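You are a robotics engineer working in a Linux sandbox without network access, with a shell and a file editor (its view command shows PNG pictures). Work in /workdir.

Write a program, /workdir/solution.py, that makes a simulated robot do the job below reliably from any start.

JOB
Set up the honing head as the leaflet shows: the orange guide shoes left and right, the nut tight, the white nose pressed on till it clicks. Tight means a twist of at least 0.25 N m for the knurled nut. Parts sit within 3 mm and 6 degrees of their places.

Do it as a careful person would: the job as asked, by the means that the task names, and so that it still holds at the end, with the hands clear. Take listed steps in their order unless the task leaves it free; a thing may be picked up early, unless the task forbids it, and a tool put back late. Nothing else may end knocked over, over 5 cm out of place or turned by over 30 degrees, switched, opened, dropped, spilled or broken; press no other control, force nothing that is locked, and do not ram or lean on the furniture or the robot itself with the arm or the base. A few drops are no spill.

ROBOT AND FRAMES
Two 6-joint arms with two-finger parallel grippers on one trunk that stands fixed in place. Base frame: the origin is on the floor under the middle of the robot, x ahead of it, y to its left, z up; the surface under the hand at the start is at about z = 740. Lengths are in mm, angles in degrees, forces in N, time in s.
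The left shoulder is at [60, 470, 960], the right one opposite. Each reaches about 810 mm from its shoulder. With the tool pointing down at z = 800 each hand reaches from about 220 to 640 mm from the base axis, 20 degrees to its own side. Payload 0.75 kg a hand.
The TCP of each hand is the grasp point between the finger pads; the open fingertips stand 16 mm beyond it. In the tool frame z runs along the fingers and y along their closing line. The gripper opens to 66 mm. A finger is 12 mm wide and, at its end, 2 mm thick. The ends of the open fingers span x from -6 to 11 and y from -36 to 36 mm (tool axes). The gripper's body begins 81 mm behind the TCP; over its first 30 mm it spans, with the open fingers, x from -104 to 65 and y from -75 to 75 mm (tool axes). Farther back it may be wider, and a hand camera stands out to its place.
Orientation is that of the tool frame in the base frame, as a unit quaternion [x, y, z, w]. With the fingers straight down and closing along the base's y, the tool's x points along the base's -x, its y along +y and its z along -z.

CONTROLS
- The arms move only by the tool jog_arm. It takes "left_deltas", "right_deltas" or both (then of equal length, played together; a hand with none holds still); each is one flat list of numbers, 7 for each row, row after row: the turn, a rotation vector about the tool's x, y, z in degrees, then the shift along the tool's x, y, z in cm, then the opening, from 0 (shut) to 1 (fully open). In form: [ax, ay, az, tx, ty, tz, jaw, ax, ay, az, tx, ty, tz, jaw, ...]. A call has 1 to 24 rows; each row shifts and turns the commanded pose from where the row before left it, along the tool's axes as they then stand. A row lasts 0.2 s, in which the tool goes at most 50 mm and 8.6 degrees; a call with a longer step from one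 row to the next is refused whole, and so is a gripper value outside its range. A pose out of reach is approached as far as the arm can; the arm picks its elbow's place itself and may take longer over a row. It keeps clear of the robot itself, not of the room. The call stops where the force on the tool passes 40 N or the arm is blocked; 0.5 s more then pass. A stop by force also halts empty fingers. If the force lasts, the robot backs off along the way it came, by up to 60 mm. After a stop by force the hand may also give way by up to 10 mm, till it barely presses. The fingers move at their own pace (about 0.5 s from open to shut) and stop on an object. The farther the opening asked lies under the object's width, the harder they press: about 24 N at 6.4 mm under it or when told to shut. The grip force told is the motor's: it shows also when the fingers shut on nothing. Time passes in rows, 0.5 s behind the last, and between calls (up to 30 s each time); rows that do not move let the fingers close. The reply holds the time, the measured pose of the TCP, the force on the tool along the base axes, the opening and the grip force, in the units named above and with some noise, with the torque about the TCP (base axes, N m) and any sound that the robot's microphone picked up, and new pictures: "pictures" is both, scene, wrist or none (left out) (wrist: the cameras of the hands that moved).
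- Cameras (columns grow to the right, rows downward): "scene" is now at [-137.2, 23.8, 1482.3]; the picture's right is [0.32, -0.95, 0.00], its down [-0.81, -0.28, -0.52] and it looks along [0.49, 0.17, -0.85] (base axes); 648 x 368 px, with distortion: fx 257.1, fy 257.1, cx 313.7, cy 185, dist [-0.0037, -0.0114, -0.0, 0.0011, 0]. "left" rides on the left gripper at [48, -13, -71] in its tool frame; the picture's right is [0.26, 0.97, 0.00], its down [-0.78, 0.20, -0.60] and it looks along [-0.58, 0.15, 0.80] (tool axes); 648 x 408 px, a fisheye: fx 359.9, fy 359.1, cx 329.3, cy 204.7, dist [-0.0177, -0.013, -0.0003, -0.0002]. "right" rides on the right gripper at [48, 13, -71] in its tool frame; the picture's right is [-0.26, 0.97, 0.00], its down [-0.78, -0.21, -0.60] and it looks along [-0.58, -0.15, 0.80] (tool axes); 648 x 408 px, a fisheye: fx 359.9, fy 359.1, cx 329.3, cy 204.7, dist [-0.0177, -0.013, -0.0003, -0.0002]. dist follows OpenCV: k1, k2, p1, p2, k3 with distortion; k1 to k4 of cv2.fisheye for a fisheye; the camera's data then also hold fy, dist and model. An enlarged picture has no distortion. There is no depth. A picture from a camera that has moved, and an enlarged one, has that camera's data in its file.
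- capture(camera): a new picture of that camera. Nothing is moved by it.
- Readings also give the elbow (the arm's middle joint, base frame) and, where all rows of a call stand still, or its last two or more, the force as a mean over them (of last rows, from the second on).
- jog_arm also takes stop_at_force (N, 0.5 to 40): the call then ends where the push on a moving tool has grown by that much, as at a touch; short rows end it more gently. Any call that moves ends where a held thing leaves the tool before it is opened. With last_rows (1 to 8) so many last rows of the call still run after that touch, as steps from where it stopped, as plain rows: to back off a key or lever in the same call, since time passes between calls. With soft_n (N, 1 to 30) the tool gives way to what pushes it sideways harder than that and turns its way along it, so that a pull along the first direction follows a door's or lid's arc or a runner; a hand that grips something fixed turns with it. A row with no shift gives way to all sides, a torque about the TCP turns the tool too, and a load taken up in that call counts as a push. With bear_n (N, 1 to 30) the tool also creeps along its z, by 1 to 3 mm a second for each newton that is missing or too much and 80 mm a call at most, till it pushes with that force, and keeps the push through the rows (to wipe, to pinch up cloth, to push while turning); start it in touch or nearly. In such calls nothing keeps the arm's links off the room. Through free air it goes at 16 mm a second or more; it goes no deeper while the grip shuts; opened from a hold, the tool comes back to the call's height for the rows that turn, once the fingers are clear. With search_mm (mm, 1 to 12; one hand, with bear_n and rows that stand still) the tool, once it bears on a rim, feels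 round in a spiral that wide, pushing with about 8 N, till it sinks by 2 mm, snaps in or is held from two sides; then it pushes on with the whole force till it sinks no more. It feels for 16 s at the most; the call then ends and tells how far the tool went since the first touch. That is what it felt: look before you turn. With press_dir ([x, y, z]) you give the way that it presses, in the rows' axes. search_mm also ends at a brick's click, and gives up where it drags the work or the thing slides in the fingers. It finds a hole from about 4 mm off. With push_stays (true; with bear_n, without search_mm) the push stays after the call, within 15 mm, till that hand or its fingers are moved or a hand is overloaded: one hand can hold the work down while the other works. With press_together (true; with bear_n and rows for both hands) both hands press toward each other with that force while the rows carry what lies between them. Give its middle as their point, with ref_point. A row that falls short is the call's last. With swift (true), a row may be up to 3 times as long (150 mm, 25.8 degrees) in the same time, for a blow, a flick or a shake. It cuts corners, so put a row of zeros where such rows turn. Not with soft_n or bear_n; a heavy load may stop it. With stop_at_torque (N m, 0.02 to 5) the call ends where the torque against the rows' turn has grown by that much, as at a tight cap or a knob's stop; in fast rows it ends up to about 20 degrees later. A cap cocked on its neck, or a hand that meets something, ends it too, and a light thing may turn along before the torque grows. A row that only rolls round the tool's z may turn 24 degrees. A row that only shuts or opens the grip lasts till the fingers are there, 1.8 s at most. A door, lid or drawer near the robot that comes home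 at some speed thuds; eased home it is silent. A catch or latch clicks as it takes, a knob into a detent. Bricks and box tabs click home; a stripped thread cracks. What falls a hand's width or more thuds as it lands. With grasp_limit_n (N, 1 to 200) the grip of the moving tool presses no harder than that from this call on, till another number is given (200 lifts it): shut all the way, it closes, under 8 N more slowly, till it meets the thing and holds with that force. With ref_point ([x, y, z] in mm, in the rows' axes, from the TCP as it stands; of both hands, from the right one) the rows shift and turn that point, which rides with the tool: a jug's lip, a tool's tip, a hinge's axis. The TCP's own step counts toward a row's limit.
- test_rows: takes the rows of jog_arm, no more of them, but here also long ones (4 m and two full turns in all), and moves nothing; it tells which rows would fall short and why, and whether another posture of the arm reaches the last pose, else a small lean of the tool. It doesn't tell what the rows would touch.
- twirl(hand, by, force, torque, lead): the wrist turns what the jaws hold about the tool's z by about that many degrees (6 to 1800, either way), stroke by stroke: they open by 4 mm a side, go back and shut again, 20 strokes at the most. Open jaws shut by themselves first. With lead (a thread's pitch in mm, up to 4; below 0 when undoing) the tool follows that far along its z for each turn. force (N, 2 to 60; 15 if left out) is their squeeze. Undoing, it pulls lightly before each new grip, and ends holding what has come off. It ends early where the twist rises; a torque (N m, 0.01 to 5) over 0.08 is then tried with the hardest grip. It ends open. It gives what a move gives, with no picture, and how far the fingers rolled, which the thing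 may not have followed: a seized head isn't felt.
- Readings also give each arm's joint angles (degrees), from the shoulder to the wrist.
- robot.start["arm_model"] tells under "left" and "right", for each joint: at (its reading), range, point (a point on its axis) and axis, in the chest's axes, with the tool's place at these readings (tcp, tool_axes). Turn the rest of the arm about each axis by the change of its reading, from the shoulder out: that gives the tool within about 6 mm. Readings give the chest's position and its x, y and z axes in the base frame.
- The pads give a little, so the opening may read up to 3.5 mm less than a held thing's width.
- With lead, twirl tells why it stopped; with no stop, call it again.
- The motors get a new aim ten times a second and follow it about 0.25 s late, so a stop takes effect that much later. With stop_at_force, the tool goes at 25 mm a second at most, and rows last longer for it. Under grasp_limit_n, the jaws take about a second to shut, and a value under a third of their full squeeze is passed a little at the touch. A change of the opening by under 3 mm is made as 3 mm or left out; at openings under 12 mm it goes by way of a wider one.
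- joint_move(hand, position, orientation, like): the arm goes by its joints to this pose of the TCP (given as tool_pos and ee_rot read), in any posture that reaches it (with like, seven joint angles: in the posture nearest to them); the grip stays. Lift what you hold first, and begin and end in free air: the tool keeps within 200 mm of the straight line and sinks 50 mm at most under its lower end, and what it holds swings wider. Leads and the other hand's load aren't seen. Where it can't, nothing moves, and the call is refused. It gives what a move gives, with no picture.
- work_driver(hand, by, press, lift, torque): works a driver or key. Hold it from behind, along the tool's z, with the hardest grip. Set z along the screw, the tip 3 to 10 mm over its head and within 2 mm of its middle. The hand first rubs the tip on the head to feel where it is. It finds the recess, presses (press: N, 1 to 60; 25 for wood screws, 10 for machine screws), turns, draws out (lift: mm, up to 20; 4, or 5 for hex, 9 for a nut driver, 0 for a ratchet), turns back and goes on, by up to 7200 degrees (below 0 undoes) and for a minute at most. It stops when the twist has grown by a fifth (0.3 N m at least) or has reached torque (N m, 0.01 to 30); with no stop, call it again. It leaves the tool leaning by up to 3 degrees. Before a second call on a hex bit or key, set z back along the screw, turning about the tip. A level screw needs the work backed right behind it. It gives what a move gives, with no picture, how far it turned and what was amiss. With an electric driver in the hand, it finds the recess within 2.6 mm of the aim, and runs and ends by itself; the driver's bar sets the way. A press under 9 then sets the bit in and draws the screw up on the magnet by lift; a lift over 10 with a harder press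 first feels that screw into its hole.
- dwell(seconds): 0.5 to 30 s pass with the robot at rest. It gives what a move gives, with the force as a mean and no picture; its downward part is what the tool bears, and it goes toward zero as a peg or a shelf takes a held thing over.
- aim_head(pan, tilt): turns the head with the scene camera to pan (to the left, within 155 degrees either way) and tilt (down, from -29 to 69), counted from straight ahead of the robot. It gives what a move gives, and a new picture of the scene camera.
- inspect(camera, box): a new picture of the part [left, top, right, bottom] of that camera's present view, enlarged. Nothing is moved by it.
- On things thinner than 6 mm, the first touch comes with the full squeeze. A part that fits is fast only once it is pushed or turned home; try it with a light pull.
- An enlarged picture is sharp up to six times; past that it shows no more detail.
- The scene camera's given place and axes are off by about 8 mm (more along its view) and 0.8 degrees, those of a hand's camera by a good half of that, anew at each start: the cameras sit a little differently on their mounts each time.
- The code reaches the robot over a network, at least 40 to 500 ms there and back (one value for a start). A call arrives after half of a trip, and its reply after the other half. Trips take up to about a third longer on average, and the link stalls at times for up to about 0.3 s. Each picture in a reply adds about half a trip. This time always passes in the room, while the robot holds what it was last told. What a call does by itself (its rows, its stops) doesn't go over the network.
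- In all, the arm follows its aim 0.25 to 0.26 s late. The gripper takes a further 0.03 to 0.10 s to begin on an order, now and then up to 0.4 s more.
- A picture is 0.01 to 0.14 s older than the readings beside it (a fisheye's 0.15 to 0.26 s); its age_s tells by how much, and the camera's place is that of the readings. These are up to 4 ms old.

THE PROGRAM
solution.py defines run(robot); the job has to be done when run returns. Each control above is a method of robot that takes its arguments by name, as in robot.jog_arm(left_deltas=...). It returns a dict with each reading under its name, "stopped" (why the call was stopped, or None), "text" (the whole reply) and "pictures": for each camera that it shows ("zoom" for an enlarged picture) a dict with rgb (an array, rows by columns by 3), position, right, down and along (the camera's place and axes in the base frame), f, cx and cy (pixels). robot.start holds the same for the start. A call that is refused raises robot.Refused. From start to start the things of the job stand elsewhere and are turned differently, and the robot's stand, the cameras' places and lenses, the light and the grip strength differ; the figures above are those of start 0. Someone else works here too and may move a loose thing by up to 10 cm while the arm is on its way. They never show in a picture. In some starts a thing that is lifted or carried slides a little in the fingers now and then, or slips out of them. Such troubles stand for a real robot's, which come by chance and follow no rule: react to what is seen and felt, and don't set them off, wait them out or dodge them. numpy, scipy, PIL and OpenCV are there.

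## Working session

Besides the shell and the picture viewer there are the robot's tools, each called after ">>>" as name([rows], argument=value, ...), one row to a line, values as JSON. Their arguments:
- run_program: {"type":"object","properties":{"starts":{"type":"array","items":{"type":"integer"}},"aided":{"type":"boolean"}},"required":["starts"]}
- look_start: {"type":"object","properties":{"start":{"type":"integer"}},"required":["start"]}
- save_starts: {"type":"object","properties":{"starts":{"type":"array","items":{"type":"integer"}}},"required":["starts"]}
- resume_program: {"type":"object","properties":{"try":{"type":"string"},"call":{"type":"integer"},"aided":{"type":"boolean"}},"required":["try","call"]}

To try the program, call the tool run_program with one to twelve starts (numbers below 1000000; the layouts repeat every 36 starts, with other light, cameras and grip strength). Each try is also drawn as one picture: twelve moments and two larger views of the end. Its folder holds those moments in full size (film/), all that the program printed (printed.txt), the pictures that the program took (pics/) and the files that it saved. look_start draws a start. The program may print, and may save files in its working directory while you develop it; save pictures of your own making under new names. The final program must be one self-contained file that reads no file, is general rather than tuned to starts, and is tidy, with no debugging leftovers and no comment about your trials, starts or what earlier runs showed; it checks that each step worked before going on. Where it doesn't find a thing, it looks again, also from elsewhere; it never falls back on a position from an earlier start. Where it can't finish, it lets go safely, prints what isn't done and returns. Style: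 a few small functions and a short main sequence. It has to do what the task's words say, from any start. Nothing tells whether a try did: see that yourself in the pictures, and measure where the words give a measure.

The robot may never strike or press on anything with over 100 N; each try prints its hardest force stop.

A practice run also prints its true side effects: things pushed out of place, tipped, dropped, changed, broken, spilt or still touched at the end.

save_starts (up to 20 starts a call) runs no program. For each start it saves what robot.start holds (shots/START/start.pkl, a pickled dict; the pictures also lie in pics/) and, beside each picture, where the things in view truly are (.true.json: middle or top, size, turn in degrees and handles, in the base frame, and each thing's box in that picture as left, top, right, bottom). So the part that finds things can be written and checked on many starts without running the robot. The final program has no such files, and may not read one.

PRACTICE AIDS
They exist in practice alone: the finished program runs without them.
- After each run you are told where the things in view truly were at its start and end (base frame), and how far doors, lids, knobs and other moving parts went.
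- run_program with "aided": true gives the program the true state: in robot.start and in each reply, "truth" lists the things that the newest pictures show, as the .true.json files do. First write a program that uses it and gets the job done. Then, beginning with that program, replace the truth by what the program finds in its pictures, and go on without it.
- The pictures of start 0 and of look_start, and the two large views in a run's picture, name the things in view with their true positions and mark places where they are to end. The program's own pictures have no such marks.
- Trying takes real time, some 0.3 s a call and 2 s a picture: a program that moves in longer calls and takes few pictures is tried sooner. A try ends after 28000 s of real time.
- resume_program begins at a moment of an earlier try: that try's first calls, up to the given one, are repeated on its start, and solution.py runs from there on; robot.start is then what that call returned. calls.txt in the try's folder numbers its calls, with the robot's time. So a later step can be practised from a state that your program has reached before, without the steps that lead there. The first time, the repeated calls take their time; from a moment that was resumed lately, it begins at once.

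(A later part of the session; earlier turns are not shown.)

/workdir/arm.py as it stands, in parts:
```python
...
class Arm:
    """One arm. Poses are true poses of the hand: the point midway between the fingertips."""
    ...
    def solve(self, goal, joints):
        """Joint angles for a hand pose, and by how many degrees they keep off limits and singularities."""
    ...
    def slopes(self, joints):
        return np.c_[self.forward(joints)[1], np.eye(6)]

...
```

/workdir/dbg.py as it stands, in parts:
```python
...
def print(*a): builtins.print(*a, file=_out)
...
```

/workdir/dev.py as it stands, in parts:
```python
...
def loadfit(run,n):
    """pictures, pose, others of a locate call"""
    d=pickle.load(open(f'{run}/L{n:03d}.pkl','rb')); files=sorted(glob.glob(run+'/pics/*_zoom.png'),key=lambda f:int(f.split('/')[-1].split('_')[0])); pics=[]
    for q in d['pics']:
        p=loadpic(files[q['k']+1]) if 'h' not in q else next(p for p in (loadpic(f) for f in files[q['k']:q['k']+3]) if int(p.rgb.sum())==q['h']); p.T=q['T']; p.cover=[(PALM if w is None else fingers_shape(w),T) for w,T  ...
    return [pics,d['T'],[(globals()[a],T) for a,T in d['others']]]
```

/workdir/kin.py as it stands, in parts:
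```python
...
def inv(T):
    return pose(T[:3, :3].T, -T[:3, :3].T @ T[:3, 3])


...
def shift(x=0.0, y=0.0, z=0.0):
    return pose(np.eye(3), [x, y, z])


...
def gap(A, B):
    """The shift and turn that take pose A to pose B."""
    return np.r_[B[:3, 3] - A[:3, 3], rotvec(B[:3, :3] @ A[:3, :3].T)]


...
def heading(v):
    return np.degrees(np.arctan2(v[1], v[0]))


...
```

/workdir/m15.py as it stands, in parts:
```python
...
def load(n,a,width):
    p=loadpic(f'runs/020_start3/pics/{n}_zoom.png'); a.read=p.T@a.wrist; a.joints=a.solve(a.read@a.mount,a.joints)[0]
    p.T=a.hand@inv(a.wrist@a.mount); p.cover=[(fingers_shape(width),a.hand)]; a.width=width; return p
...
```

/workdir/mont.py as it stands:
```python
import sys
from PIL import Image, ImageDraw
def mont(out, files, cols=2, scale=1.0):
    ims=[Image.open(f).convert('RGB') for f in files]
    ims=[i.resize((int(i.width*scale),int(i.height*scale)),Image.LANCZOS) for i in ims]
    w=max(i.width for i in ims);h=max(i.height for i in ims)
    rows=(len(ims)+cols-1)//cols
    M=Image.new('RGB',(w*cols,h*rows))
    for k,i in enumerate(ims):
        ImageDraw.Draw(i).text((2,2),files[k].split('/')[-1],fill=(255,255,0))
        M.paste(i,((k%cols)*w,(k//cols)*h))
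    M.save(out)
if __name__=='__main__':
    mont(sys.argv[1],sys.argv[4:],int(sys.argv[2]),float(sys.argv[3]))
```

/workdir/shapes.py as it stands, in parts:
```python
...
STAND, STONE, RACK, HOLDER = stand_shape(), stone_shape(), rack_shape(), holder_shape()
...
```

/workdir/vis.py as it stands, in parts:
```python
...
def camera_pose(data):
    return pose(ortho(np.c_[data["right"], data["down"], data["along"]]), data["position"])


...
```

```bash
cd /workdir && for s in 3 0 7; do echo "=== $s"; sed -n '/hover11/,$p' runs/024_start$s/log.txt | grep -v "^right_\|^chest\|^head\|elbow\|^left_ee\|^left_tool\|STAND\|left_gr\|joint a\|joints allow" | cut -c1-200 | tail -n 42; done
```

```text
=== 3
    single [ 2.32  0.43 13.3 ] [-1.25  0.01 -3.56]
  L115 NOSE s=0.86 r=4 d=[ 2.33 -0.56  0.2 ] w=[-0.21  2.35 -0.07] 0.1s
    single [ 3.01 -1.88 15.18] [-0.67  1.64 -3.4 ]
  L116 NOSE s=0.51 r=4 d=[0.13 0.18 0.2 ] w=[ 0.12 -0.15  2.15] 0.3s
    joint  [ 1.17 -1.19 15.06] [-0.25 -0.86 -1.19]
    l #411 at [549.9  33.9 901.9] cmd [0. 0. 0.] s [-0.7  0.9 -1.8  1.   9.8 -0.3] F [6.1, -3.7, 10.7] 9.86 w 24.7 
10 t: 637.9
left_wrist_force: [6.1, -3.7, 10.7]
left_mean force: [4.78, -4.4, 9.86]
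left_moment: [0.05, 0.07, -0.01]
  L119 NOSE s=0.40 r=4 d=[-0.5   1.91 -0.21] w=[ 4.93  8.32 -0.23] 0.1s
    single [ 2.78 -1.8  11.39] [ 3.3   5.76 -1.6 ]
  L120 NOSE s=0.41 r=4 d=[-1.59  1.97  2.33] w=[ 2.41 -1.76 -0.01] 0.1s
    single [ 3.2  -2.11 13.39] [ 0.9  -4.35 -1.46]
  L121 NOSE s=0.38 r=4 d=[-0.77  1.37  0.86] w=[ 7.38  3.35 -0.01] 0.3s
    joint  [ 3.24 -1.96 12.26] [ 5.81  0.82 -1.51]
    l #414 at [552.   32.  900.5] cmd [0. 0. 0.] s [-0.7  1.2 -2.4  1.3 10.4 -0.3] F [-5.1, 4.2, 21.1] 19.7 w 24.7 
20 t: 643.6
left_wrist_force: [-5.1, 4.2, 21.1]
left_mean force: [-2.48, 2.15, 19.7]
left_moment: [0.13, 0.12, 0.0]
  L124 NOSE s=0.38 r=4 d=[0.81 3.83 2.12] w=[2.32 4.64 0.1 ] 0.1s
    single [ 5.51  0.59 13.13] [ 6.9   4.1  -1.52]
  L125 NOSE s=0.46 r=4 d=[-1.34  1.06  1.59] w=[-0.73  1.5  -0.03] 0.1s
    single [ 3.78 -2.58 12.21] [ 3.89  0.92 -1.51]
  L126 NOSE s=0.40 r=4 d=[-0.42  0.41  0.98] w=[0.43 2.37 0.17] 0.3s
    joint  [ 4.56 -3.09 11.72] [ 5.04  1.81 -1.35]
    l #417 at [559.2  27.6 877.6] cmd [0. 0. 0.] s [-0.8 -0.8 -3.   1.7 20.5 -1.2] F [2.3, -4.0, 26.6] 25.19 w 20.2 
28 t: 649.3
left_wrist_force: [2.3, -4.0, 26.6]
left_mean force: [-2.49, 2.16, 25.19]
left_moment: [0.31, 0.21, 0.04]
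  L129 NOSE s=0.22 r=4 d=[-2.23 -1.91 -3.3 ] w=[-0.05 -2.16  0.35] 0.1s
    single [ 10.14 -10.21 -15.14] [ 3.08 -2.55 -0.69]
  L130 NOSE s=0.30 r=4 d=[-0.76  1.45  3.63] w=[ 1.59  1.49 -0.11] 0.1s
    single [11.2  -6.62 -7.86] [ 4.68  1.09 -1.26]
  L131 NOSE s=0.29 r=4 d=[-2.86 -3.17 -3.37] w=[-3.42 -0.17  0.9 ] 0.2s
    joint  [  9.24 -11.93 -15.26] [-0.31 -0.59 -0.18]
    l #420 at [551.9  18.3 877.2] cmd [0. 0. 0.] s [-2.  -0.7 -1.8  2.1  7.8 -0.8] F [1.2, -5.1, 25.9] 26.2 w 43.7 
    l #421 at [551.9  18.3 877.2] cmd [0. 0. 0.] s [-1.3 -0.7 -1.2  1.6  3.  -0.8] F [1.6, -4.7, 27.3] 26.69 w 43.7 
    l #422 at [544.2  28.1 876.8] cmd [-1.3 -0.8 52.3] s [-0.5 -1.  -1.   0.2  1.  -1. ] F [-7.5, 4.5, 3.3] 2.96 w 43.9 
CHECKPOINT done11 call 424 t 
=== 0
    joint  [ 0.4  -0.56  4.53] [ 0.32 -1.25 -5.8 ]
    l #674 at [554.4  43.8 893.6] cmd [0. 0. 0.] s [ 0.9  1.  -0.4  0.3  4.1  0.6] F [-0.9, 1.9, 12.6] 11.03 w 24.8 
10 t: 1234.0
left_wrist_force: [-0.9, 1.9, 12.6]
left_mean force: [-1.61, 2.28, 11.03]
left_moment: [0.18, 0.15, -0.02]
stops so far: 17, the hardest at 59 N
  L150 NOSE s=0.82 r=4 d=[ 0.15  0.94 -0.9 ] w=[2.16 3.08 0.04] 0.1s
    single [ 1.26 -0.35  3.12] [ 1.76  1.22 -5.79]
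  L151 NOSE s=0.79 r=4 d=[ 1.01 -0.47 -0.43] w=[3.03 4.45 0.07] 0.1s
    single [ 1.94 -1.64  3.65] [ 2.56  2.64 -5.78]
  L152 NOSE s=0.61 r=4 d=[-0.33  0.3  -0.1 ] w=[ 2.87  2.62 -0.22] 0.2s
    joint  [ 0.85 -0.88  3.93] [ 2.49  0.8  -6.07]
    l #677 at [556.1  43.  891.5] cmd [0. 0. 0.] s [ 1.   1.2 -1.9  0.3  8.7  0.9] F [-7.5, 7.6, 21.4] 19.53 w 25.1 
20 t: 1240.3
left_wrist_force: [-7.5, 7.6, 21.4]
left_mean force: [-6.86, 6.8, 19.53]
left_moment: [0.24, 0.13, -0.06]
heard: snap
stops so far: 17, the hardest at 59 N
  L155 NOSE s=0.82 r=4 d=[-0.59  1.68  0.15] w=[1.48 2.31 0.03] 0.1s
    single [1.44 0.06 1.99] [ 2.91  2.1  -6.  ]
  L156 NOSE s=0.79 r=4 d=[0.17 0.2  0.9 ] w=[2.39 4.06 0.11] 0.1s
    single [ 1.96 -1.3   2.83] [ 3.73  3.89 -5.95]
  L157 NOSE s=0.58 r=4 d=[-1.12  0.94  1.03] w=[ 1.93  1.47 -0.1 ] 0.3s
    joint  [ 1.03 -0.62  2.85] [ 3.4   1.28 -6.12]
    l #680 at [560.5  39.7 883.1] cmd [0. 0. 0.] s [ 1.   0.9 -2.5 -1.2 14.7  0.9] F [-8.1, 7.6, 30.1] 27.28 w 24.4 
28 t: 1246.7
left_wrist_force: [-8.1, 7.6, 30.1]
left_mean force: [-8.02, 7.64, 27.28]
left_moment: [0.32, 0.19, 0.02]
stops so far: 17, the hardest at 59 N
  L160 NOSE s=0.29 r=4 d=[-0.87  3.26  2.92] w=[-1.75  1.88 -0.16] 0.1s
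    single [ 4.62 -1.2  -2.65] [-0.03  1.19 -6.17]
  L161 NOSE s=0.37 r=4 d=[-1.01  1.78  0.74] w=[-1.7  -2.14 -0.2 ] 0.1s
    single [ 4.98 -2.67 -5.03] [ 0.23 -2.82 -6.15]
  L162 NOSE s=0.33 r=4 d=[-2.3   2.22  4.87] w=[ 0.4   1.64 -0.06] 0.3s
    joint  [ 3.21 -1.98 -0.63] [ 2.13  1.07 -6.08]
    l #683 at [557.4  33.2 883.5] cmd [0. 0. 0.] s [-1.1  0.8 -1.5 -0.3  7.3  1.4] F [-3.5, 2.1, 23.7] 25.16 w 44.2 
    l #684 at [557.4  33.1 883.5] cmd [0. 0. 0.] s [-1.   0.8 -1.2 -0.3  3.1  1.1] F [-4.5, 1.9, 24.4] 24.09 w 44.2 
    l #685 at [548.9  41.2 890.4] cmd [ 0.9 -1.3 66.9] s [-0.9 -1.  -1.  -1.   1.   1. ] F [-3.1, 3.7, -0.8] -0.8 w 44.2 
CHECKPOINT done11 call 687 t 
=== 7
  L117 NOSE s=0.78 r=4 d=[ 0.58 -0.41 -0.49] w=[ 0.42  0.49 -0.  ] 0.1s
    single [ 1.55 -1.08 13.82] [ -0.78  -0.62 -15.76]
  L118 NOSE s=0.73 r=4 d=[-0.29  0.04  0.01] w=[ 0.41  0.03 -4.06] 0.3s
    joint  [ 0.77 -0.59 14.31] [ -0.77  -1.04 -19.82]
    l #384 at [540.4  56.  893. ] cmd [0. 0. 0.] s [ 0.1 -0.9 -1.8  0.8  8.6  0.2] F [-2.0, 2.5, 12.7] 10.04 w 24.8 
10 t: 589.3
left_wrist_force: [-2.0, 2.5, 12.7]
left_mean force: [-0.01, 0.57, 10.04]
left_moment: [0.1, 0.22, -0.05]
  L121 NOSE s=0.82 r=4 d=[ 0.92  2.21 -1.25] w=[ 2.56  3.13 -0.1 ] 0.1s
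    single [2.15 1.31 2.27] [  0.64   1.52 -19.77]
  L122 NOSE s=0.77 r=4 d=[ 0.45 -0.17 -0.45] w=[ 3.17  3.65 -0.01] 0.1s
    single [ 1.61 -0.99  3.09] [  1.15   2.14 -19.69]
  L123 NOSE s=0.75 r=4 d=[-0.3   0.28  0.17] w=[ 2.62  3.09 -3.96] 0.3s
    joint  [ 0.98 -0.55  3.69] [  0.64   1.55 -23.64]
    l #387 at [544.   53.3 887.4] cmd [0. 0. 0.] s [ 0.1 -0.9 -2.4  1.2 12.3 -0.5] F [-5.6, 5.7, 21.3] 18.86 w 24.8 
20 t: 595.1
left_wrist_force: [-5.6, 5.7, 21.3]
left_mean force: [-4.85, 5.07, 18.86]
left_moment: [0.22, 0.27, -0.03]
  L126 NOSE s=0.83 r=4 d=[-1.73  5.51  3.34] w=[ 1.55  1.86 -0.12] 0.1s
    single [2.91 2.09 0.85] [  0.8    1.7  -23.58]
  L127 NOSE s=0.82 r=4 d=[-2.88  2.51  5.1 ] w=[ 2.32  2.73 -0.02] 0.1s
    single [ 1.65 -0.81  2.65] [  1.39   2.72 -23.48]
  L128 NOSE s=0.78 r=4 d=[-3.58  2.8   5.48] w=[ 1.84  2.17 -4.47] 0.3s
    joint  [ 1.11 -0.48  3.01] [  1.01   2.09 -27.94]
    l #390 at [548.6  48.8 875.9] cmd [0. 0. 0.] s [-0.1 -1.3 -2.3  1.6 14.8 -0.8] F [-6.1, 5.4, 30.3] 27.52 w 22.1 
28 t: 600.9
left_wrist_force: [-6.1, 5.4, 30.3]
left_mean force: [-4.68, 4.76, 27.52]
left_moment: [0.15, 0.3, -0.11]
heard: snap
  L131 NOSE s=0.43 r=4 d=[-2.07  1.27  0.25] w=[-1.87 -4.2   0.06] 0.1s
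    single [ 4.08 -3.48 -8.7 ] [ -0.78  -4.57 -27.87]
  L132 NOSE s=0.35 r=4 d=[ 0.28  1.61 -1.65] w=[-4.66 -2.89 -0.28] 0.1s
    single [  6.4   -3.25 -10.68] [ -3.83  -3.97 -28.2 ]
  L133 NOSE s=0.36 r=4 d=[-1.78  3.14 -1.59] w=[-0.26 -0.63 -0.38] 0.2s
    joint  [  4.23  -1.5  -10.13] [ -0.07  -0.68 -28.32]
    l #393 at [553.9  53.8 876.4] cmd [0. 0. 0.] s [ 1.3 -1.1 -1.5  1.2  5.8 -1.3] F [-6.5, 7.9, 26.1] 26.38 w 43.9 
    l #394 at [553.9  53.8 876.4] cmd [0. 0. 0.] s [ 1.1 -1.  -1.1  1.1  2.4 -1.1] F [-6.0, 8.3, 25.8] 25.6 w 43.9 
    l #395 at [544.2  60.4 876.9] cmd [ 1.   2.5 49.7] s [ 0.4 -1.  -1.   1.   1.  -1. ] F [-7.8, 7.7, 2.6] 2.9 w 44.2 
CHECKPOINT done11 call 397 t 
```

```bash
cd /workdir && for s in 0 7; do echo "=== $s"; grep "STROKE\|nut at\|TROUBLE\|joint  \|CHECK\|gripped\|held\|down" runs/024_start$s/log.txt | cut -c1-210; done | head -190
```

```text
=== 0
gripped spring 13.9 24.1 [-0.74 -0.06 38.39]
held [-0.46  0.43 38.5 ] [-0.6   0.53  1.03] 13.9
CHECKPOINT hover7 call 35 t 
    joint  [  4.94   4.45 102.79] [-0.17  0.47  6.24]
    joint  [-1.62 -3.39 93.1 ] [ 0.04 -0.36  4.23]
CHECKPOINT done7 call 61 t 
gripped feed cone 8.9 23.9 [ 0.75  0.45 52.06]
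held [ 0.44 -0.33 52.02] [ 1.32  0.56 -0.01] 8.9
CHECKPOINT hover8 call 91 t 
    joint  [ 0.26 -2.73 57.08] [ 0.17 -0.56  3.75]
    joint  [ 1.36  3.01 42.  ] [0.43 0.35 4.25]
CHECKPOINT done8 call 115 t 
gripped red ring 55.4 23.5 [0.9  0.34 5.12]
held [-0.36  0.79  5.43] [ 0.01 -0.3  -0.83] 55.4
CHECKPOINT hover9 call 137 t 
    joint  [ 4.17  4.19 67.66] [ 0.2   0.24 33.72]
    joint  [-2.61 -2.17 30.28] [-0.04  0.11 28.76]
    joint  [ 0.68 -0.45 21.33] [ 1.59  1.16 28.12]
    joint  [-1.17 -0.56 28.8 ] [ 0.29  0.02 25.66]
CHECKPOINT done9 call 172 t 
gripped nut 38.0 24.0 [0.65 0.68 6.09]
held [ 0.63 -0.08  6.45] [0.3  0.16 0.52] 38.0
down [361.15 -19.69 740.3 ] 0.24604585004950416
gripped nut 38.0 23.8 [ 0.3  -0.49  5.33]
held [ 0.32 -0.31  5.61] [ 0.02  0.44 -0.09] 38.0
CHECKPOINT hover10 call 220 t 
    joint  [-3.85 -5.61 56.29] [ 0.25  0.7  -7.1 ]
    joint  [ 2.52  2.31 21.63] [-0.45 -0.2  -9.54]
    joint  [-0.39  0.17  6.39] [ 0.91  1.4  -6.42]
STROKE 0 -86.60591445964323 T 0.4951691419378107 [-28.4, 22.0, 7.8] [0.12, 0.03, 0.21] 38.3 None []
    nut at [  0.16  -0.56 127.25] [0.84 0.25] 0.7549878606098598
    nut at [  0.85   0.1  127.31] [-0.38  0.89] 0.7534300493855899
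STROKE 1 -89.44108634627436 T 0.48318320146148486 [-29.7, 21.1, 4.7] [0.13, -0.11, 0.25] 38.3 None []
    nut at [ -0.21   0.61 134.96] [1.85 0.91] 0.7193621902823029
    nut at [  1.14   0.11 126.57] [-0.24  1.03] 0.7701235134443546
STROKE 2 -88.62607567369943 T 0.4883700215841734 [-31.1, 22.5, 5.0] [0.09, -0.03, 0.23] 38.6 None []
    nut at [ -0.13   1.1  135.11] [2.04 1.11] 0.7241155325022988
STROKE 3 -83.4988032977067 T 0.33900440869476645 [-9.1, 8.0, 6.5] [-0.05, -0.03, 0.17] 0.0 None []
STROKE 4 -89.8247104015826 T -0.22192928655532956 [-23.0, 4.0, 0.9] [-0.06, -0.05, 0.24] 0.0 None []
    nut at [  0.93  -1.31 129.9 ] [1.71 1.83] 0.7225032564483941
STROKE 5 -84.06942535135393 T 0.31120414273988045 [-11.6, 6.3, 2.8] [-0.01, -0.07, 0.13] 0.0 None []
STROKE 6 -83.22939978337907 T 0.3293066426051007 [-11.3, 5.9, 4.6] [0.0, -0.07, 0.13] 0.0 None []
STROKE 7 -83.50188384668718 T 0.5869312069933625 [-12.5, 8.8, 0.4] [0.04, -0.05, 0.15] 0.0 None []
STROKE 8 -84.13202677050984 T 0.2889819997141894 [-12.1, 8.4, 5.5] [-0.05, 0.03, 0.08] 0.0 None []
    nut at [  0.43  -1.45 127.15] [1.44 0.59] 0.7804356738104989
STROKE 9 -82.73795696268795 T 0.3413080674235766 [-11.8, 5.4, 5.1] [0.01, -0.03, 0.11] 0.0 None []
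STROKE 10 -83.74122721413325 T 0.3981331383263704 [-11.3, 6.2, 5.3] [-0.01, -0.05, 0.18] 0.0 None []
STROKE 11 -83.44831028122117 T 0.3190807808963243 [-12.1, 7.0, 5.6] [0.06, -0.07, 0.12] 0.0 None []
STROKE 12 -88.89744384346997 T 0.28701546274385653 [-30.0, 17.7, 13.9] [-0.24, -0.38, 0.24] 0.0 None []
    nut at [  0.31  -1.61 127.45] [0.63 1.57] 0.7233401521741827
STROKE 13 -86.62668990062004 T 0.08024768856626047 [-17.7, 12.1, 7.5] [-0.02, -0.18, 0.22] 0.0 None []
STROKE 14 -88.29773582951648 T 0.1980660532834349 [-27.5, 16.8, 12.5] [-0.28, -0.35, 0.26] 0.0 None []
STROKE 15 -87.93509617311393 T 0.14947398873916795 [-22.9, 16.6, 8.7] [-0.11, -0.28, 0.25] 0.0 None []
STROKE 16 -83.1225728019594 T 0.38388297376057556 [-11.5, 6.2, 4.2] [-0.03, -0.05, 0.14] 0.0 None []
    nut at [  0.31  -1.16 126.31] [1.24 0.4 ] 0.7720771680629154
STROKE 17 -83.39765045824002 T 0.39526346921736477 [-12.2, 6.2, 7.2] [0.05, -0.01, 0.18] 0.0 None []
STROKE 18 -88.23430126700501 T 0.28611827738627216 [-29.1, 16.9, 10.8] [-0.28, -0.4, 0.22] 0.0 None []
STROKE 19 -83.73833825961417 T 0.3450213585444989 [-10.2, 2.5, 8.5] [-0.01, -0.09, 0.17] 0.0 None []
STROKE 20 -92.76074248848694 T -0.06699488756017025 [-34.3, 12.8, 4.7] [-0.02, -0.24, 0.64] 0.0 None []
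    nut at [  0.87  -0.67 126.69] [0.95 1.41] 0.7385901317580709
STROKE 21 -84.21990542149953 T 0.4622839610319249 [-12.4, 7.3, -0.4] [0.04, -0.04, 0.12] 0.0 None []
STROKE 22 -84.70136502573475 T 0.4700337827776879 [-13.1, 8.8, 2.0] [-0.01, -0.04, 0.1] 0.0 None []
STROKE 23 -84.55472915583952 T 0.4439474478313686 [-11.6, 8.7, 3.6] [0.0, -0.04, 0.11] 0.0 None []
STROKE 24 -84.48619499022122 T 0.4756263290196537 [-12.2, 7.4, 0.6] [0.0, -0.09, 0.14] 0.0 None []
    nut at [  0.27  -0.82 125.56] [0.43 0.4 ] 0.7963126515531154
STROKE 25 -83.86321872194127 T 0.35862793327814657 [-10.0, 5.0, 3.6] [-0.03, -0.09, 0.2] 0.0 None []
STROKE 26 -89.05351204755934 T -0.09087823710688664 [-1.0, 1.7, 2.4] [0.0, -0.05, -0.08] 0.0 stopped in row 14 (left hand): the force on the tool passed its limit at 40 N (the readings are from after the stop);
    nut at [  0.42  -0.41 126.46] [1.03 1.27] 0.7674887326372121
STROKE 27 -89.43384042897698 T -0.22581860982485386 [-20.6, 7.0, 2.7] [-0.06, -0.05, 0.27] 0.0 None []
STROKE 28 -89.38592764386557 T -0.0863176125442076 [-4.8, 3.1, 0.7] [0.02, 0.14, -0.08] 0.0 stopped in row 14 (left hand): the force on the tool passed its limit at 40 N (the readings are from after the stop); 
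    nut at [  0.48  -0.47 125.82] [0.98 1.12] 0.7696816877345954
STROKE 29 -89.98851480678039 T -0.14693884025427192 [-14.9, 2.0, 3.2] [0.01, 0.1, 0.15] 0.0 None []
STROKE 30 -84.09567619759387 T 0.3153734594419008 [-11.9, 5.7, 5.1] [0.03, -0.05, 0.11] 0.0 None []
STROKE 31 -82.96396836824884 T 0.3683693913988987 [-11.7, 5.8, 3.6] [-0.01, -0.01, 0.14] 0.0 None []
STROKE 32 -83.27518879372847 T 0.35763957609047026 [-12.7, 7.4, 4.3] [0.03, -0.04, 0.13] 0.0 None []
    nut at [  0.13  -0.67 125.3 ] [0.9 0.3] 0.7780517505391756
STROKE 33 -83.4080524013686 T 0.3795730355643625 [-11.9, 6.1, 4.9] [0.04, -0.04, 0.14] 0.0 None []
STROKE 34 -83.56310188770824 T 0.3671985777807545 [-12.2, 6.4, 5.5] [0.0, -0.07, 0.15] 0.0 None []
STROKE 35 -92.429940840823 T -0.04157260119779804 [-33.4, 12.5, 4.2] [0.0, -0.17, 0.58] 0.0 None []
STROKE 36 -89.0149497039572 T 0.3009718194939869 [-31.1, 17.7, 16.5] [-0.3, -0.54, 0.22] 0.0 None []
    nut at [  0.05  -0.94 126.07] [0.46 1.31] 0.7209667753491573
STROKE 37 -83.30441787022819 T 0.5798849597146356 [-12.2, 8.0, 1.0] [0.07, -0.05, 0.17] 0.0 None []
STROKE 38 -83.94058208779722 T 0.2392883577589758 [-11.1, 6.0, 2.6] [-0.11, -0.02, 0.07] 0.0 None []
STROKE 39 -83.47136625760244 T 0.3106138455812489 [-10.6, 5.6, 5.8] [0.02, -0.05, 0.13] 0.0 None []
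STROKE 40 -82.84667831397705 T 0.36862712694177757 [-12.5, 5.2, 5.2] [0.04, -0.08, 0.11] 0.0 None []
    nut at [  0.12  -0.76 125.18] [0.81 0.23] 0.7979779387389676
STROKE 41 -91.38003521308839 T -0.22775758153737907 [-25.5, 6.9, 2.1] [0.12, 0.2, 0.2] 0.0 None []
STROKE 42 -90.88297889848639 T -0.30256383895972405 [-22.6, 7.7, 0.4] [-0.02, -0.12, 0.27] 0.0 None []
STROKE 43 -83.80347103326355 T 0.24509716254183614 [-10.0, 5.4, 8.9] [-0.13, -0.09, 0.09] 0.0 None []
STROKE 44 -88.57479807481656 T 0.16533129813373976 [-20.1, 12.5, 19.5] [-0.1, -0.49, 0.23] 0.0 None []
    nut at [  0.11  -0.71 127.16] [0.45 1.16] 0.7312076539786228
CHECKPOINT done10 call 597 t 
gripped nose 25.1 24.4 [0.88 0.19 9.03]
held [ 0.61 -0.01  8.74] [-0.25  0.03  0.24] 25.1
down [361.58 -18.43 739.36] 0.7298943319999096
gripped nose 24.8 23.9 [-0.51  0.13  8.41]
held [-0.32  0.06  8.27] [-0.33  0.16 -1.73] 24.8
CHECKPOINT hover11 call 656 t 
    joint  [-5.18  1.9  39.52] [-0.34  0.32 -3.17]
    joint  [ 0.25 -1.41 23.15] [ 0.13 -0.54 -5.92]
    joint  [ 0.4  -0.56  4.53] [ 0.32 -1.25 -5.8 ]
    joint  [ 0.85 -0.88  3.93] [ 2.49  0.8  -6.07]
    joint  [ 1.03 -0.62  2.85] [ 3.4   1.28 -6.12]
    joint  [ 3.21 -1.98 -0.63] [ 2.13  1.07 -6.08]
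CHECKPOINT done11 call 687 t 
=== 7
gripped spring 13.9 32.9 [-0.77  0.18 37.57]
held [-0.54  0.71 37.8 ] [0.95 3.53 0.55] 13.9
CHECKPOINT hover7 call 40 t 
    joint  [ 4.52  1.85 98.29] [1.45 1.39 7.16]
    joint  [ 2.83 -1.12 94.89] [-0.45 -0.52  6.83]
CHECKPOINT done7 call 64 t 
gripped feed cone 8.9 33.2 [-0.36 -0.4  52.33]
held [ 0.51 -0.39 52.43] [1.18 2.05 0.63] 8.9
CHECKPOINT hover8 call 92 t 
    joint  [ 3.41 -3.24 55.46] [0.26 0.15 4.27]
    joint  [ 1.23  3.39 44.46] [0.59 0.21 3.57]
CHECKPOINT done8 call 121 t 
TROUBLE the red ring isn't where it was
gripped red ring 56.4 32.8 [0.55 0.1  4.2 ]
held [0.47 0.4  4.21] [0.31 0.34 0.1 ] 56.4
CHECKPOINT hover9 call 151 t 
    joint  [ 0.82  0.67 67.2 ] [ -0.33   0.11 -54.33]
    joint  [ 2.39 -0.32 32.07] [ -0.18  -0.58 -55.04]
CHECKPOINT done9 call 179 t 
gripped nut 38.9 33.1 [-0.56  0.35  4.71]
held [ 0.29 -0.08  4.88] [0.07 0.5  0.23] 38.9
CHECKPOINT hover10 call 201 t 
    joint  [-2.73 -1.88 55.45] [ 0.22  1.4  -8.67]
    joint  [ 0.83 -2.06 24.84] [ -0.36  -1.16 -13.17]
    joint  [-0.34  0.07  6.53] [  0.45   1.67 -17.03]
STROKE 0 -83.3293460282932 T 0.23983222215260597 [-8.4, 3.1, -0.8] [-0.05, 0.08, 0.18] 38.0 None []
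    nut at [  0.29  -0.58 127.  ] [0.9  0.62] 0.7649318753054863
    nut at [  1.17   0.17 127.05] [-0.39  1.05] 0.7528971669977569
STROKE 1 -84.18202701556983 T 0.2929641578760862 [-11.2, 8.2, 0.1] [0.03, -0.18, 0.13] 38.0 None []
    nut at [  0.33  -0.78 126.53] [0.74 0.55] 0.7584385389793518
    nut at [  1.53   0.32 127.25] [-0.56  1.49] 0.7505081330486194
STROKE 2 -84.20461444257444 T 0.33577395364795715 [-12.7, 9.0, -0.4] [0.16, 0.02, 0.14] 38.0 None []
    nut at [  0.21  -0.66 126.04] [0.79 0.38] 0.7647885237313394
STROKE 3 -85.01415058491884 T 0.19760028167068047 [-11.5, 5.3, -0.5] [0.07, -0.2, 0.13] 38.0 None []
STROKE 4 -83.96719268306474 T 0.2542454330839562 [-9.5, 2.4, -1.0] [-0.04, -0.27, 0.21] 38.0 None []
    nut at [  0.19  -0.52 125.16] [0.64 0.47] 0.7554213372173498
STROKE 5 -84.48785889788391 T 0.2249032318139365 [-10.8, 5.2, -0.1] [-0.16, -0.2, 0.17] 38.0 None []
STROKE 6 -84.93224674806545 T 0.03894853830802389 [2.3, -3.3, 1.5] [0.15, 0.1, 0.05] 38.0 None []
STROKE 7 -84.64844751533282 T 0.18363031026621995 [-10.4, 5.2, -0.8] [0.01, -0.14, 0.14] 38.0 None []
STROKE 8 -84.57812641971407 T 0.2213093695841716 [-10.9, 4.5, 0.4] [-0.02, -0.3, 0.17] 38.0 None []
    nut at [  0.21  -0.51 123.57] [0.71 0.35] 0.7589299262019176
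STROKE 9 -84.54984198861321 T 0.2513693228484294 [-8.5, 2.6, -0.3] [-0.03, -0.3, 0.21] 38.0 None []
STROKE 10 -84.07034393776264 T 0.2166780569977948 [-9.6, 2.9, -0.2] [-0.14, -0.3, 0.18] 38.0 None []
STROKE 11 -84.65949942749005 T 0.20444307168743892 [-7.3, 3.0, -1.0] [0.0, -0.14, 0.17] 38.0 None []
STROKE 12 -84.2221323572003 T 0.1925188458180947 [-9.5, 2.9, -0.6] [-0.1, -0.28, 0.15] 38.0 None []
    nut at [  0.2   -0.6  121.99] [0.68 0.43] 0.7546832629066009
STROKE 13 -85.07227120559553 T 0.21968498728432673 [-12.3, 4.2, -0.5] [-0.05, -0.41, 0.16] 38.0 None []
STROKE 14 -83.81359218372856 T 0.25004290120106476 [-9.3, 2.8, -0.5] [-0.24, -0.35, 0.2] 38.0 None []
STROKE 15 -84.35464589593828 T 0.23080807442054616 [-11.8, 4.6, 0.2] [-0.12, -0.28, 0.17] 38.0 None []
STROKE 16 -41.70583618011104 T -0.5372221127945729 [6.1, -4.9, 0.7] [-0.06, 0.19, -0.55] 38.0 stopped in row 9 (left hand): the torque grew by the amount asked; the commanded pose is now the measured one []
    nut at [  0.65  -0.34 121.38] [0.51 0.89] 0.7654056475681171
CHECKPOINT done10 call 316 t 
gripped nose 25.1 33.1 [0.54 0.8  8.7 ]
held [ 0.43 -0.    8.58] [ 0.05  0.21 -0.58] 25.1
down [361.23 -19.37 738.56] 1.2331318053311986
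gripped nose 25.1 33.5 [ 0.05 -0.08  8.49]
held [-0.02 -0.05  8.43] [0.5  0.28 0.6 ] 25.1
CHECKPOINT hover11 call 369 t 
    joint  [-3.35 -3.62 37.98] [  0.15  -0.31 -13.19]
    joint  [ 1.71  0.45 24.88] [ -0.9   -1.08 -15.96]
    joint  [ 0.77 -0.59 14.31] [ -0.77  -1.04 -19.82]
    joint  [ 0.98 -0.55  3.69] [  0.64   1.55 -23.64]
    joint  [ 1.11 -0.48  3.01] [  1.01   2.09 -27.94]
    joint  [  4.23  -1.5  -10.13] [ -0.07  -0.68 -28.32]
CHECKPOINT done11 call 397 t 
```

```bash
cd /workdir && grep -n "STROKE 0" runs/024_start0/log.txt | head -1; awk '/STROKE 0 /{p=NR} {a[NR]=$0} END{for(i=p-12;i<p+36;i++) print a[i]}' runs/024_start0/log.txt | cut -c1-180; python3 - <<'E'
import pickle,numpy as np
np.set_printoptions(precision=2,suppress=True)
for s in (0,3,7):
  for tag in ('hover10','done10'):
    d=pickle.load(open(f'/workdir/runs/024_start{s}/ck_{tag}.pkl','rb'))
    print(s,tag,d['cell']['stand'][:3,3],[ (np.degrees(a['bias'][:6]),a['bias'][6:9],np.degrees(a['bias'][9:])) for a in d['arms'][:1]])
E
```

```text
360:STROKE 0 -86.60591445964323 T 0.4951691419378107 [-28.4, 22.0, 7.8] [0.12, 0.03, 0.21] 38.3 None []
    l #234 at [552.6  45.8 872.6] cmd [-0.1 -0.7 -1.4] s [ 0.   1.1 -0.3 -1.2 -1.4 -0.4] F [-18.2, 15.2, 7.4] 6.41 w 38.0 
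  lower l False calls 6 #234 miss [ -0.02  -0.1  -15.97] [-0.1 -0.5 -0.7] push 6.41
  L84 STAND s=0.84 r=3 d=[ 0.47 -0.1  -0.06] w=[ 0.05  0.12 -0.08] 0.2s
  L85 STAND s=0.83 r=3 d=[ 0.28 -0.03 -0.25] w=[-0.02 -0.1   0.12] 0.2s
  L86 NUT s=0.76 r=4 d=[-0.56  0.04 -0.29] w=[0.57 1.61 0.01] 0.2s
    single [-0.69  0.26  6.34] [ 0.43  2.26 -9.6 ]
  L87 NUT s=0.78 r=4 d=[ 0.63 -0.56 -0.69] w=[ 0.53  0.27 -0.02] 0.2s
    single [ 0.62 -0.34  5.92] [ 0.5   0.92 -9.63]
  L88 NUT s=0.73 r=4 d=[-0.31 -0.05 -0.23] w=[0.99 0.71 3.19] 0.4s
    joint  [-0.39  0.17  6.39] [ 0.91  1.4  -6.42]
    r #237 at [ 277.  -440.   939.8] cmd [-210.5 -391.1  -36. ] s [-1. -1.  1. -1.  1. -1.] F [5.5, 2.6, 0.8] 0.87 w 66.0 
    l #238 at [549.9  49.9 873.8] cmd [ 6.8 -2.9  4. ] s [-1.  1. -1.  1.  1. -1.] F [-28.4, 22.0, 7.8] 9.11 w 38.3 
STROKE 0 -86.60591445964323 T 0.4951691419378107 [-28.4, 22.0, 7.8] [0.12, 0.03, 0.21] 38.3 None []
    l #239 at [556.1  47.5 869.5] cmd [0. 0. 0.] s [-1.  -0.1  0.6  1.3  4.3 -0.7] F [-13.3, 8.2, 0.4] 2.24 w 54.1 
  L89 STAND s=0.72 r=10 d=[-1.92  5.99  1.4 ] w=[-0.6   0.    0.02] 0.2s
  L90 NUT s=0.75 r=5 d=[ 0.55 -0.73 -0.54] w=[-0.13 -1.14 -0.  ] 0.2s
    nut at [  0.16  -0.56 127.25] [0.84 0.25] 0.7549878606098598
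    l #241 at [550.9  40.  868.1] cmd [-21.8   4.4  -5.2] s [ 1.  1. -1. -1.  1.  1.] F [-9.1, 11.0, 0.1] 0.39 w 54.1 
  L91 STAND s=0.78 r=19 d=[ 7.23 -8.72 -2.31] w=[ 0.9  -0.41 -0.01] 0.2s
  L92 NUT s=0.75 r=5 d=[0.68 0.66 0.06] w=[-1.18  0.7   0.  ] 0.2s
    nut at [  0.85   0.1  127.31] [-0.38  0.89] 0.7534300493855899
    l #243 at [552.7  48.7 872.9] cmd [10.6  1.8  2.5] s [-0.8  1.  -1.2  1.3  1.3 -1.1] F [-10.0, 11.5, -1.0] -0.13 w 54.1 
    l #244 at [551.6  46.4 872. ] cmd [-5.6 -4.1 -4.1] s [ 1.   0.9  0.4 -1.2 -0.1  1. ] F [-0.1, 1.4, 3.1] 2.29 w 54.1 
  settle l True calls 2 #244 miss [ 0.22 -0.01  1.31] [1.3 0.5 0.1] q [ 48.  51.  47. -26.  64.  63.]
    l #245 at [551.4  46.4 871.4] cmd [0. 0. 0.] s [ 0.7  0.8  0.6  0.9 -1.1  0.7] F [-1.1, 1.0, 4.1] 2.4 w 38.0 
    l #246 at [544.8  51.1 871. ] cmd [19.3 -2.7  9.2] s [-1.  1. -1.  1.  1. -1.] F [-29.7, 21.1, 4.7] 6.19 w 38.3 
STROKE 1 -89.44108634627436 T 0.48318320146148486 [-29.7, 21.1, 4.7] [0.13, -0.11, 0.25] 38.3 None []
    l #247 at [551.9  47.  872.2] cmd [0. 0. 0.] s [-0.9  0.9 -0.8 -1.5  5.8 -0.7] F [-11.6, 6.8, 0.0] 1.56 w 54.5 
  L93 STAND s=0.49 r=19 d=[-6.79  7.31 -5.95] w=[-2.06 -0.22  0.9 ] 0.2s
  L94 NUT s=0.72 r=5 d=[-1.06  0.51  7.65] w=[ 2.22 -0.1  -0.  ] 0.2s
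    nut at [ -0.21   0.61 134.96] [1.85 0.91] 0.7193621902823029
    l #249 at [553.1  44.  881.5] cmd [-23.3   6.6  -1.4] s [ 1.  1. -1. -1.  1.  1.] F [-8.3, 10.4, -0.5] 0.18 w 54.5 
  L95 STAND s=0.74 r=19 d=[ 6.65 -7.66  5.55] w=[ 1.71 -0.06 -0.53] 0.2s
  L96 NUT s=0.77 r=5 d=[ 1.35 -0.5  -8.39] w=[-2.07  0.24  0.  ] 0.2s
    nut at [  1.14   0.11 126.57] [-0.24  1.03] 0.7701235134443546
    l #251 at [551.4  45.8 872.1] cmd [ 8.4 -0.9 -3.6] s [-1.   1.  -1.   1.2  1.1 -1. ] F [-10.0, 10.0, 0.3] -0.33 w 54.5 
  settle l True calls 1 #251 miss [0.33 0.56 0.45] [ 2.3  1.  -0.8] q [ 48.  51.  49. -26.  62.  65.]
    l #252 at [551.5  46.1 872.1] cmd [0. 0. 0.] s [-0.9  0.9  0.3 -1.8 -1.6  0.5] F [-12.1, 10.6, -0.3] 0.05 w 38.3 
    l #253 at [544.8  51.7 871.8] cmd [15.4 -5.8  7.4] s [-1.  1. -1.  1.  1. -1.] F [-31.1, 22.5, 5.0] 6.0 w 38.6 
STROKE 2 -88.62607567369943 T 0.4883700215841734 [-31.1, 22.5, 5.0] [0.09, -0.03, 0.23] 38.6 None []
    l #254 at [552.6  47.9 873.8] cmd [0. 0. 0.] s [-0.9  0.9 -0.6 -1.3  6.1  1.1] F [-12.5, 7.6, 0.4] 0.94 w 54.5 
  L97 STAND s=0.49 r=19 d=[-6.79  6.7  -6.11] w=[-1.51  0.05  0.73] 0.2s
  L98 NUT s=0.72 r=5 d=[-1.27  0.99  8.54] w=[ 2.28 -0.05 -0.  ] 0.2s
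    nut at [ -0.13   1.1  135.11] [2.04 1.11] 0.7241155325022988
    l #256 at [552.2  41.4 882.6] cmd [-23.6   4.6  -1.9] s [ 1.  1. -1. -1.  1.  1.] F [-9.6, 11.2, -0.7] -0.18 w 54.5 
    l #257 at [553.3  46.9 881.5] cmd [ 4.4  7.4 14. ] s [-0.8 -0.7 -1.   1.2  1.4 -1. ] F [0.7, -1.9, -3.7] -3.29 w 54.5 
  settle l True calls 1 #257 miss [-1.55 -0.47 -0.41] [-0.4  0.2  0.3] q [ 47.  49.  50. -26.  64.  64.]
    l #258 at [554.8  47.3 888.5] cmd [0. 0. 0.] s [-0.8 -0.7 -0.5  0.3 -0.2 -1. ] F [0.5, -1.4, -0.9] -1.21 w 0.0 
0 hover10 [551.78  46.39 740.  ] [(array([-0.04,  0.01, -0.21, -1.54, -0.67, -1.05]), array([ 0.7 , -5.54,  0.54]), array([ 0.49, -0.14,  0.43]))]
0 done10 [551.78  46.39 740.  ] [(array([-0.13, -0.44, -0.27, -1.31, -0.96,  0.84]), array([  0.41, -10.43,  -7.44]), array([ 1.94, -0.47, -1.23]))]
3 hover10 [543.37  38.51 740.  ] [(array([ 0.2 ,  0.03,  0.13,  0.89, -1.79,  1.22]), array([-10.61,  -6.93,   1.44]), array([ 0.52, -0.66, -0.02]))]
3 done10 [543.37  38.51 740.  ] [(array([ 0.25,  0.13,  0.15,  0.56, -2.1 ,  1.31]), array([-11.04,  -6.58,   1.76]), array([ 0.6 , -0.17, -0.06]))]
7 hover10 [538.35  57.22 740.  ] [(array([-0.74,  0.24,  0.25,  1.63,  1.15, -0.33]), array([-6.43,  3.76,  0.29]), array([ 0.31, -0.47,  0.1 ]))]
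7 done10 [538.35  57.22 740.  ] [(array([-0.88,  0.15,  0.13,  1.48,  1.58, -0.74]), array([-6.66,  0.86, -0.73]), array([-0.02, -0.18,  0.22]))]
```

```bash
cd /workdir && python3 mont.py v/a.png 4 0.62 runs/024_start3/L094a.jpg runs/024_start3/L100a.jpg runs/024_start3/L111a.jpg runs/024_start3/L111b.jpg runs/024_start3/L121a.jpg runs/024_start7/L123a.jpg runs/024_start7/L128a.jpg runs/024_start7/L133a.jpg
```

```text
(no output)
```

View /workdir/v/a.png

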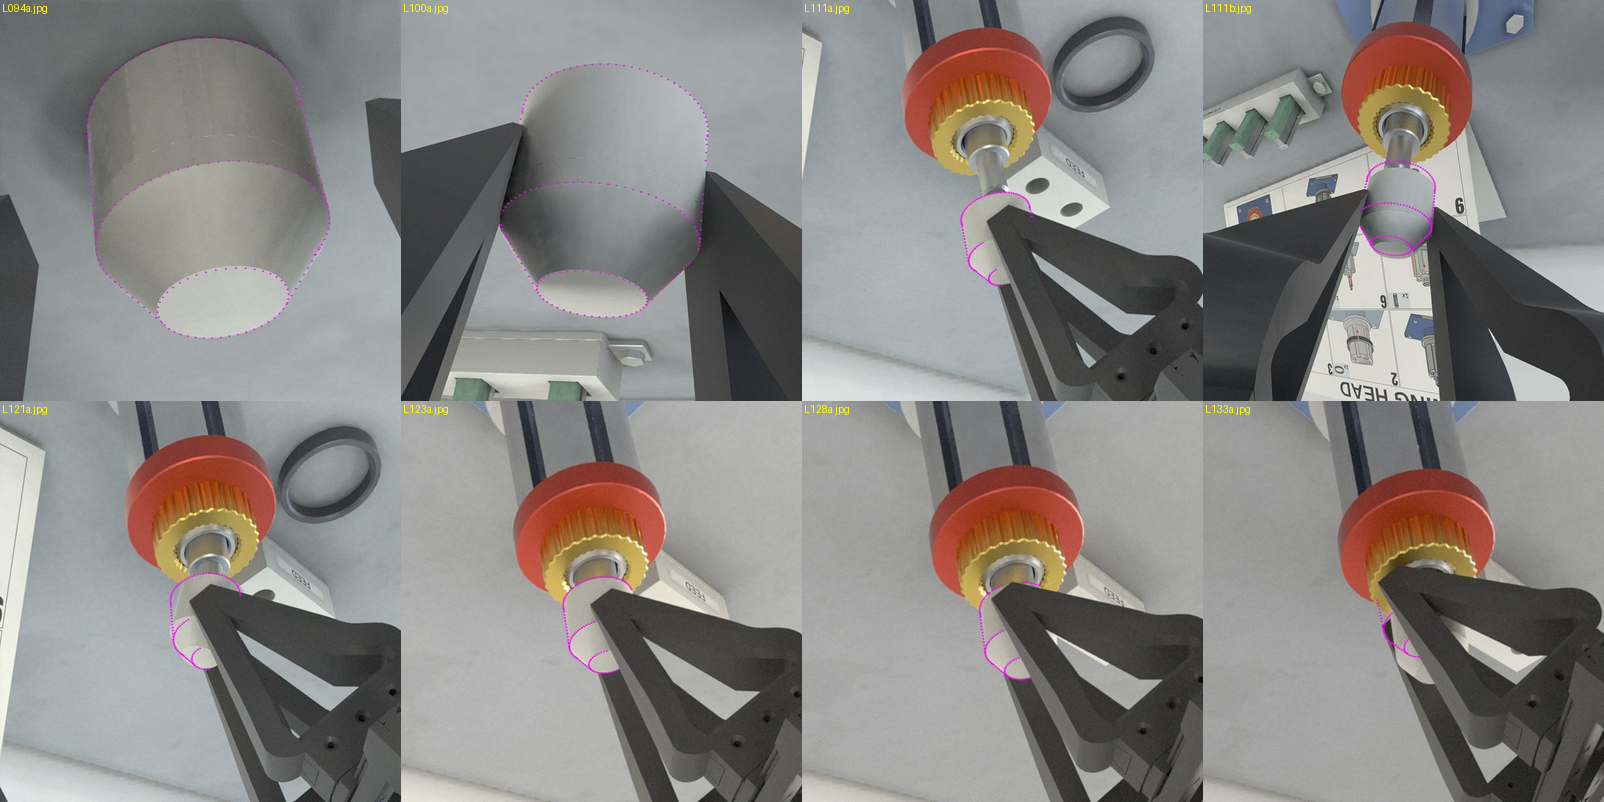

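```bash
cd /workdir
python3 - <<'E'
import pickle,glob,numpy as np
np.set_printoptions(precision=2,suppress=True)
from scipy.spatial.transform import Rotation as Ro
for f in ['runs/024_start0/ck_hover7.pkl','runs/024_start3/ck_hover7.pkl','runs/024_start7/ck_hover7.pkl']+glob.glob('runs/019*/ck_ring.pkl'):
    d=pickle.load(open(f,'rb'))
    print(f,[(a['mount'][:3,3],np.degrees(Ro.from_matrix(a['mount'][:3,:3]).as_rotvec())) for a in d['arms']])
E
grep -h "L[12] " runs/011_start*/log.txt runs/016_start*/log.txt 2>/dev/null| head -40; ls runs/011_start0
```

```text
runs/024_start0/ck_hover7.pkl [(array([ 4.74, -8.84, 17.21]), array([ 0.4 , -0.22,  0.81])), (array([-1.8 , -2.08, 19.24]), array([ 0.07,  0.15, -0.28]))]
runs/024_start3/ck_hover7.pkl [(array([ 1.6 ,  0.14, 17.62]), array([0.33, 0.12, 0.43])), (array([ 8.71,  5.75, 13.89]), array([ 0.03, -0.04, -0.37]))]
runs/024_start7/ck_hover7.pkl [(array([ 3.51, -0.1 , 11.18]), array([0.14, 0.17, 0.29])), (array([ 0.84,  2.83, 24.4 ]), array([-0.05, -0.11, -0.84]))]
runs/019_start3/ck_ring.pkl [(array([ 1.55,  0.16, 17.75]), array([0.31, 0.12, 0.45])), (array([ 8.67,  5.74, 14.  ]), array([ 0.06, -0.06, -0.36]))]
L001a.jpg
L002a.jpg
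calls.txt
film
film.png
pics
printed.txt
solution.py
```

```bash
cd /workdir && cat > h4.py <<'E'
exec(open('dev.py').read()); exec(open('arm.py').read())
from scipy.optimize import least_squares
import re
for s in (0,3,7):
    run=f'runs/024_start{s}'; ck=pickle.load(open(run+'/ck_hover7.pkl','rb'))
    class R: start=ck['start']
    files=sorted(glob.glob(run+'/pics/*_zoom.json'),key=lambda f:int(f.split('/')[-1].split('_')[0]))
    scores={int(m[0]):float(m[1]) for m in re.findall(r'L(\d+) STAND s=([\d.]+)',open(run+'/log.txt').read())}
    A=Arm(R,'left'); cal=ck['arms'][0]['mount']; stand=ck['cell']['stand']
    eye=inv(A.wrist@cal); A.mount=shift(2.5,0,16); D=[]
    off=None
    for n,sc in scores.items():
        d=pickle.load(open(f'{run}/L{n:03d}.pkl','rb')); q=d['pics'][0]
        if len(q['cover'])>1 or sc<0.7: continue
        if off is None: off=next(o for o in range(3) if int(np.array(Image.open(files[q['k']+o].replace('.json','.png')).convert('RGB')).sum())==q['h'])
        cam=camera_pose(json.load(open(files[q['k']+off])))
        if cam[1,3]<0: continue
        read=cam@A.wrist@A.mount; true=stand@inv(d['T'])@q['T']@inv(eye)
        j,room=A.solve(read,np.array([41,45,51,0,57,-(heading(read[:,2])+40)*-1.]))
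        D.append((j,gap(read,true),read))
    J=np.vstack([np.c_[A.slopes(j),np.r_[T[:3,:3],np.zeros((3,3))]] for j,g,T in D]); y=np.concatenate([g for j,g,T in D])
    w=np.tile([1,1,1,200,200,200],len(D))
    for tool in (0.01,3):
        pr=np.r_[np.radians([1,1,1,2,2.5,4]),10,10,6,np.radians([1,1,1]),tool,tool,tool]
        x=np.linalg.lstsq(np.r_[J*w[:,None],np.diag(1/pr)*3],np.r_[y*w,np.zeros(15)],rcond=None)[0]
        r=(y-J@x).reshape(-1,6); r[:,3:]=np.degrees(r[:,3:])
        print(s,len(D),'tool',x[12:],np.degrees(x[:6]),x[6:9],'rms',r.std(0),'max',np.abs(r).max(0))
    az=np.array([heading(T[:,2]) for j,g,T in D])
    for lo,hi in ((-100,-70),(-50,-30),(-10,20)):
        m=(az>lo)&(az<hi); print('   ',lo,m.sum(),r[m].mean(0) if m.any() else '')
E
python3 h4.py
```

```text
0 31 tool [-0. -0.  0.] [ 0.89  0.06 -0.07 -2.39 -1.01  0.11] [-1.12 -5.28 -0.69] rms [0.75 0.89 0.45 0.25 0.18 0.13] max [3.41 4.57 1.02 0.79 0.43 0.27]
0 31 tool [-0.87 -0.18  0.98] [ 0.88  0.04 -0.05 -2.33 -1.2   0.09] [-2.11 -3.94 -0.65] rms [0.59 0.86 0.44 0.24 0.17 0.12] max [2.86 4.34 0.9  0.76 0.43 0.32]
    -100 12 [-0.09 -0.12 -0.07  0.19 -0.06 -0.06]
    -50 17 [ 0.02  0.1  -0.01 -0.08  0.01  0.03]
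    -10 2 [ 0.25 -0.34  0.4  -0.22  0.33 -0.06]
3 24 tool [-0. -0.  0.] [ 0.76  0.04  0.06  0.09 -1.79  1.32] [-6.61 -4.36  0.07] rms [0.34 0.23 0.31 0.11 0.14 0.09] max [0.62 0.52 0.59 0.27 0.36 0.24]
3 24 tool [-0.43 -0.29  0.26] [ 0.75  0.02  0.08  0.12 -1.86  1.31] [-6.89 -3.81 -0.05] rms [0.28 0.2  0.31 0.11 0.14 0.09] max [0.56 0.4  0.59 0.27 0.34 0.21]
    -100 6 [-0.01 -0.1  -0.2   0.09 -0.02  0.  ]
    -50 15 [-0.07  0.    0.05 -0.02 -0.02  0.03]
    -10 2 [ 0.15  0.24  0.24 -0.13  0.27 -0.2 ]
7 24 tool [-0. -0. -0.] [-0.42 -0.15  0.26  0.95  1.55 -0.59] [-7.04  6.43  0.1 ] rms [0.62 0.31 0.36 0.11 0.26 0.14] max [1.65 0.77 1.12 0.27 0.77 0.32]
7 24 tool [-0.05 -0.36 -0.06] [-0.44 -0.16  0.28  0.98  1.55 -0.6 ] [-6.83  6.56 -0.02] rms [0.58 0.32 0.37 0.11 0.25 0.14] max [1.64 0.8  1.13 0.28 0.76 0.32]
    -100 6 [ 0.04 -0.14 -0.2   0.04 -0.02 -0.12]
    -50 16 [-0.15  0.07  0.05 -0.02 -0.06  0.08]
    -10 2 [ 0.76  0.17  0.21 -0.04  0.55 -0.11]
```

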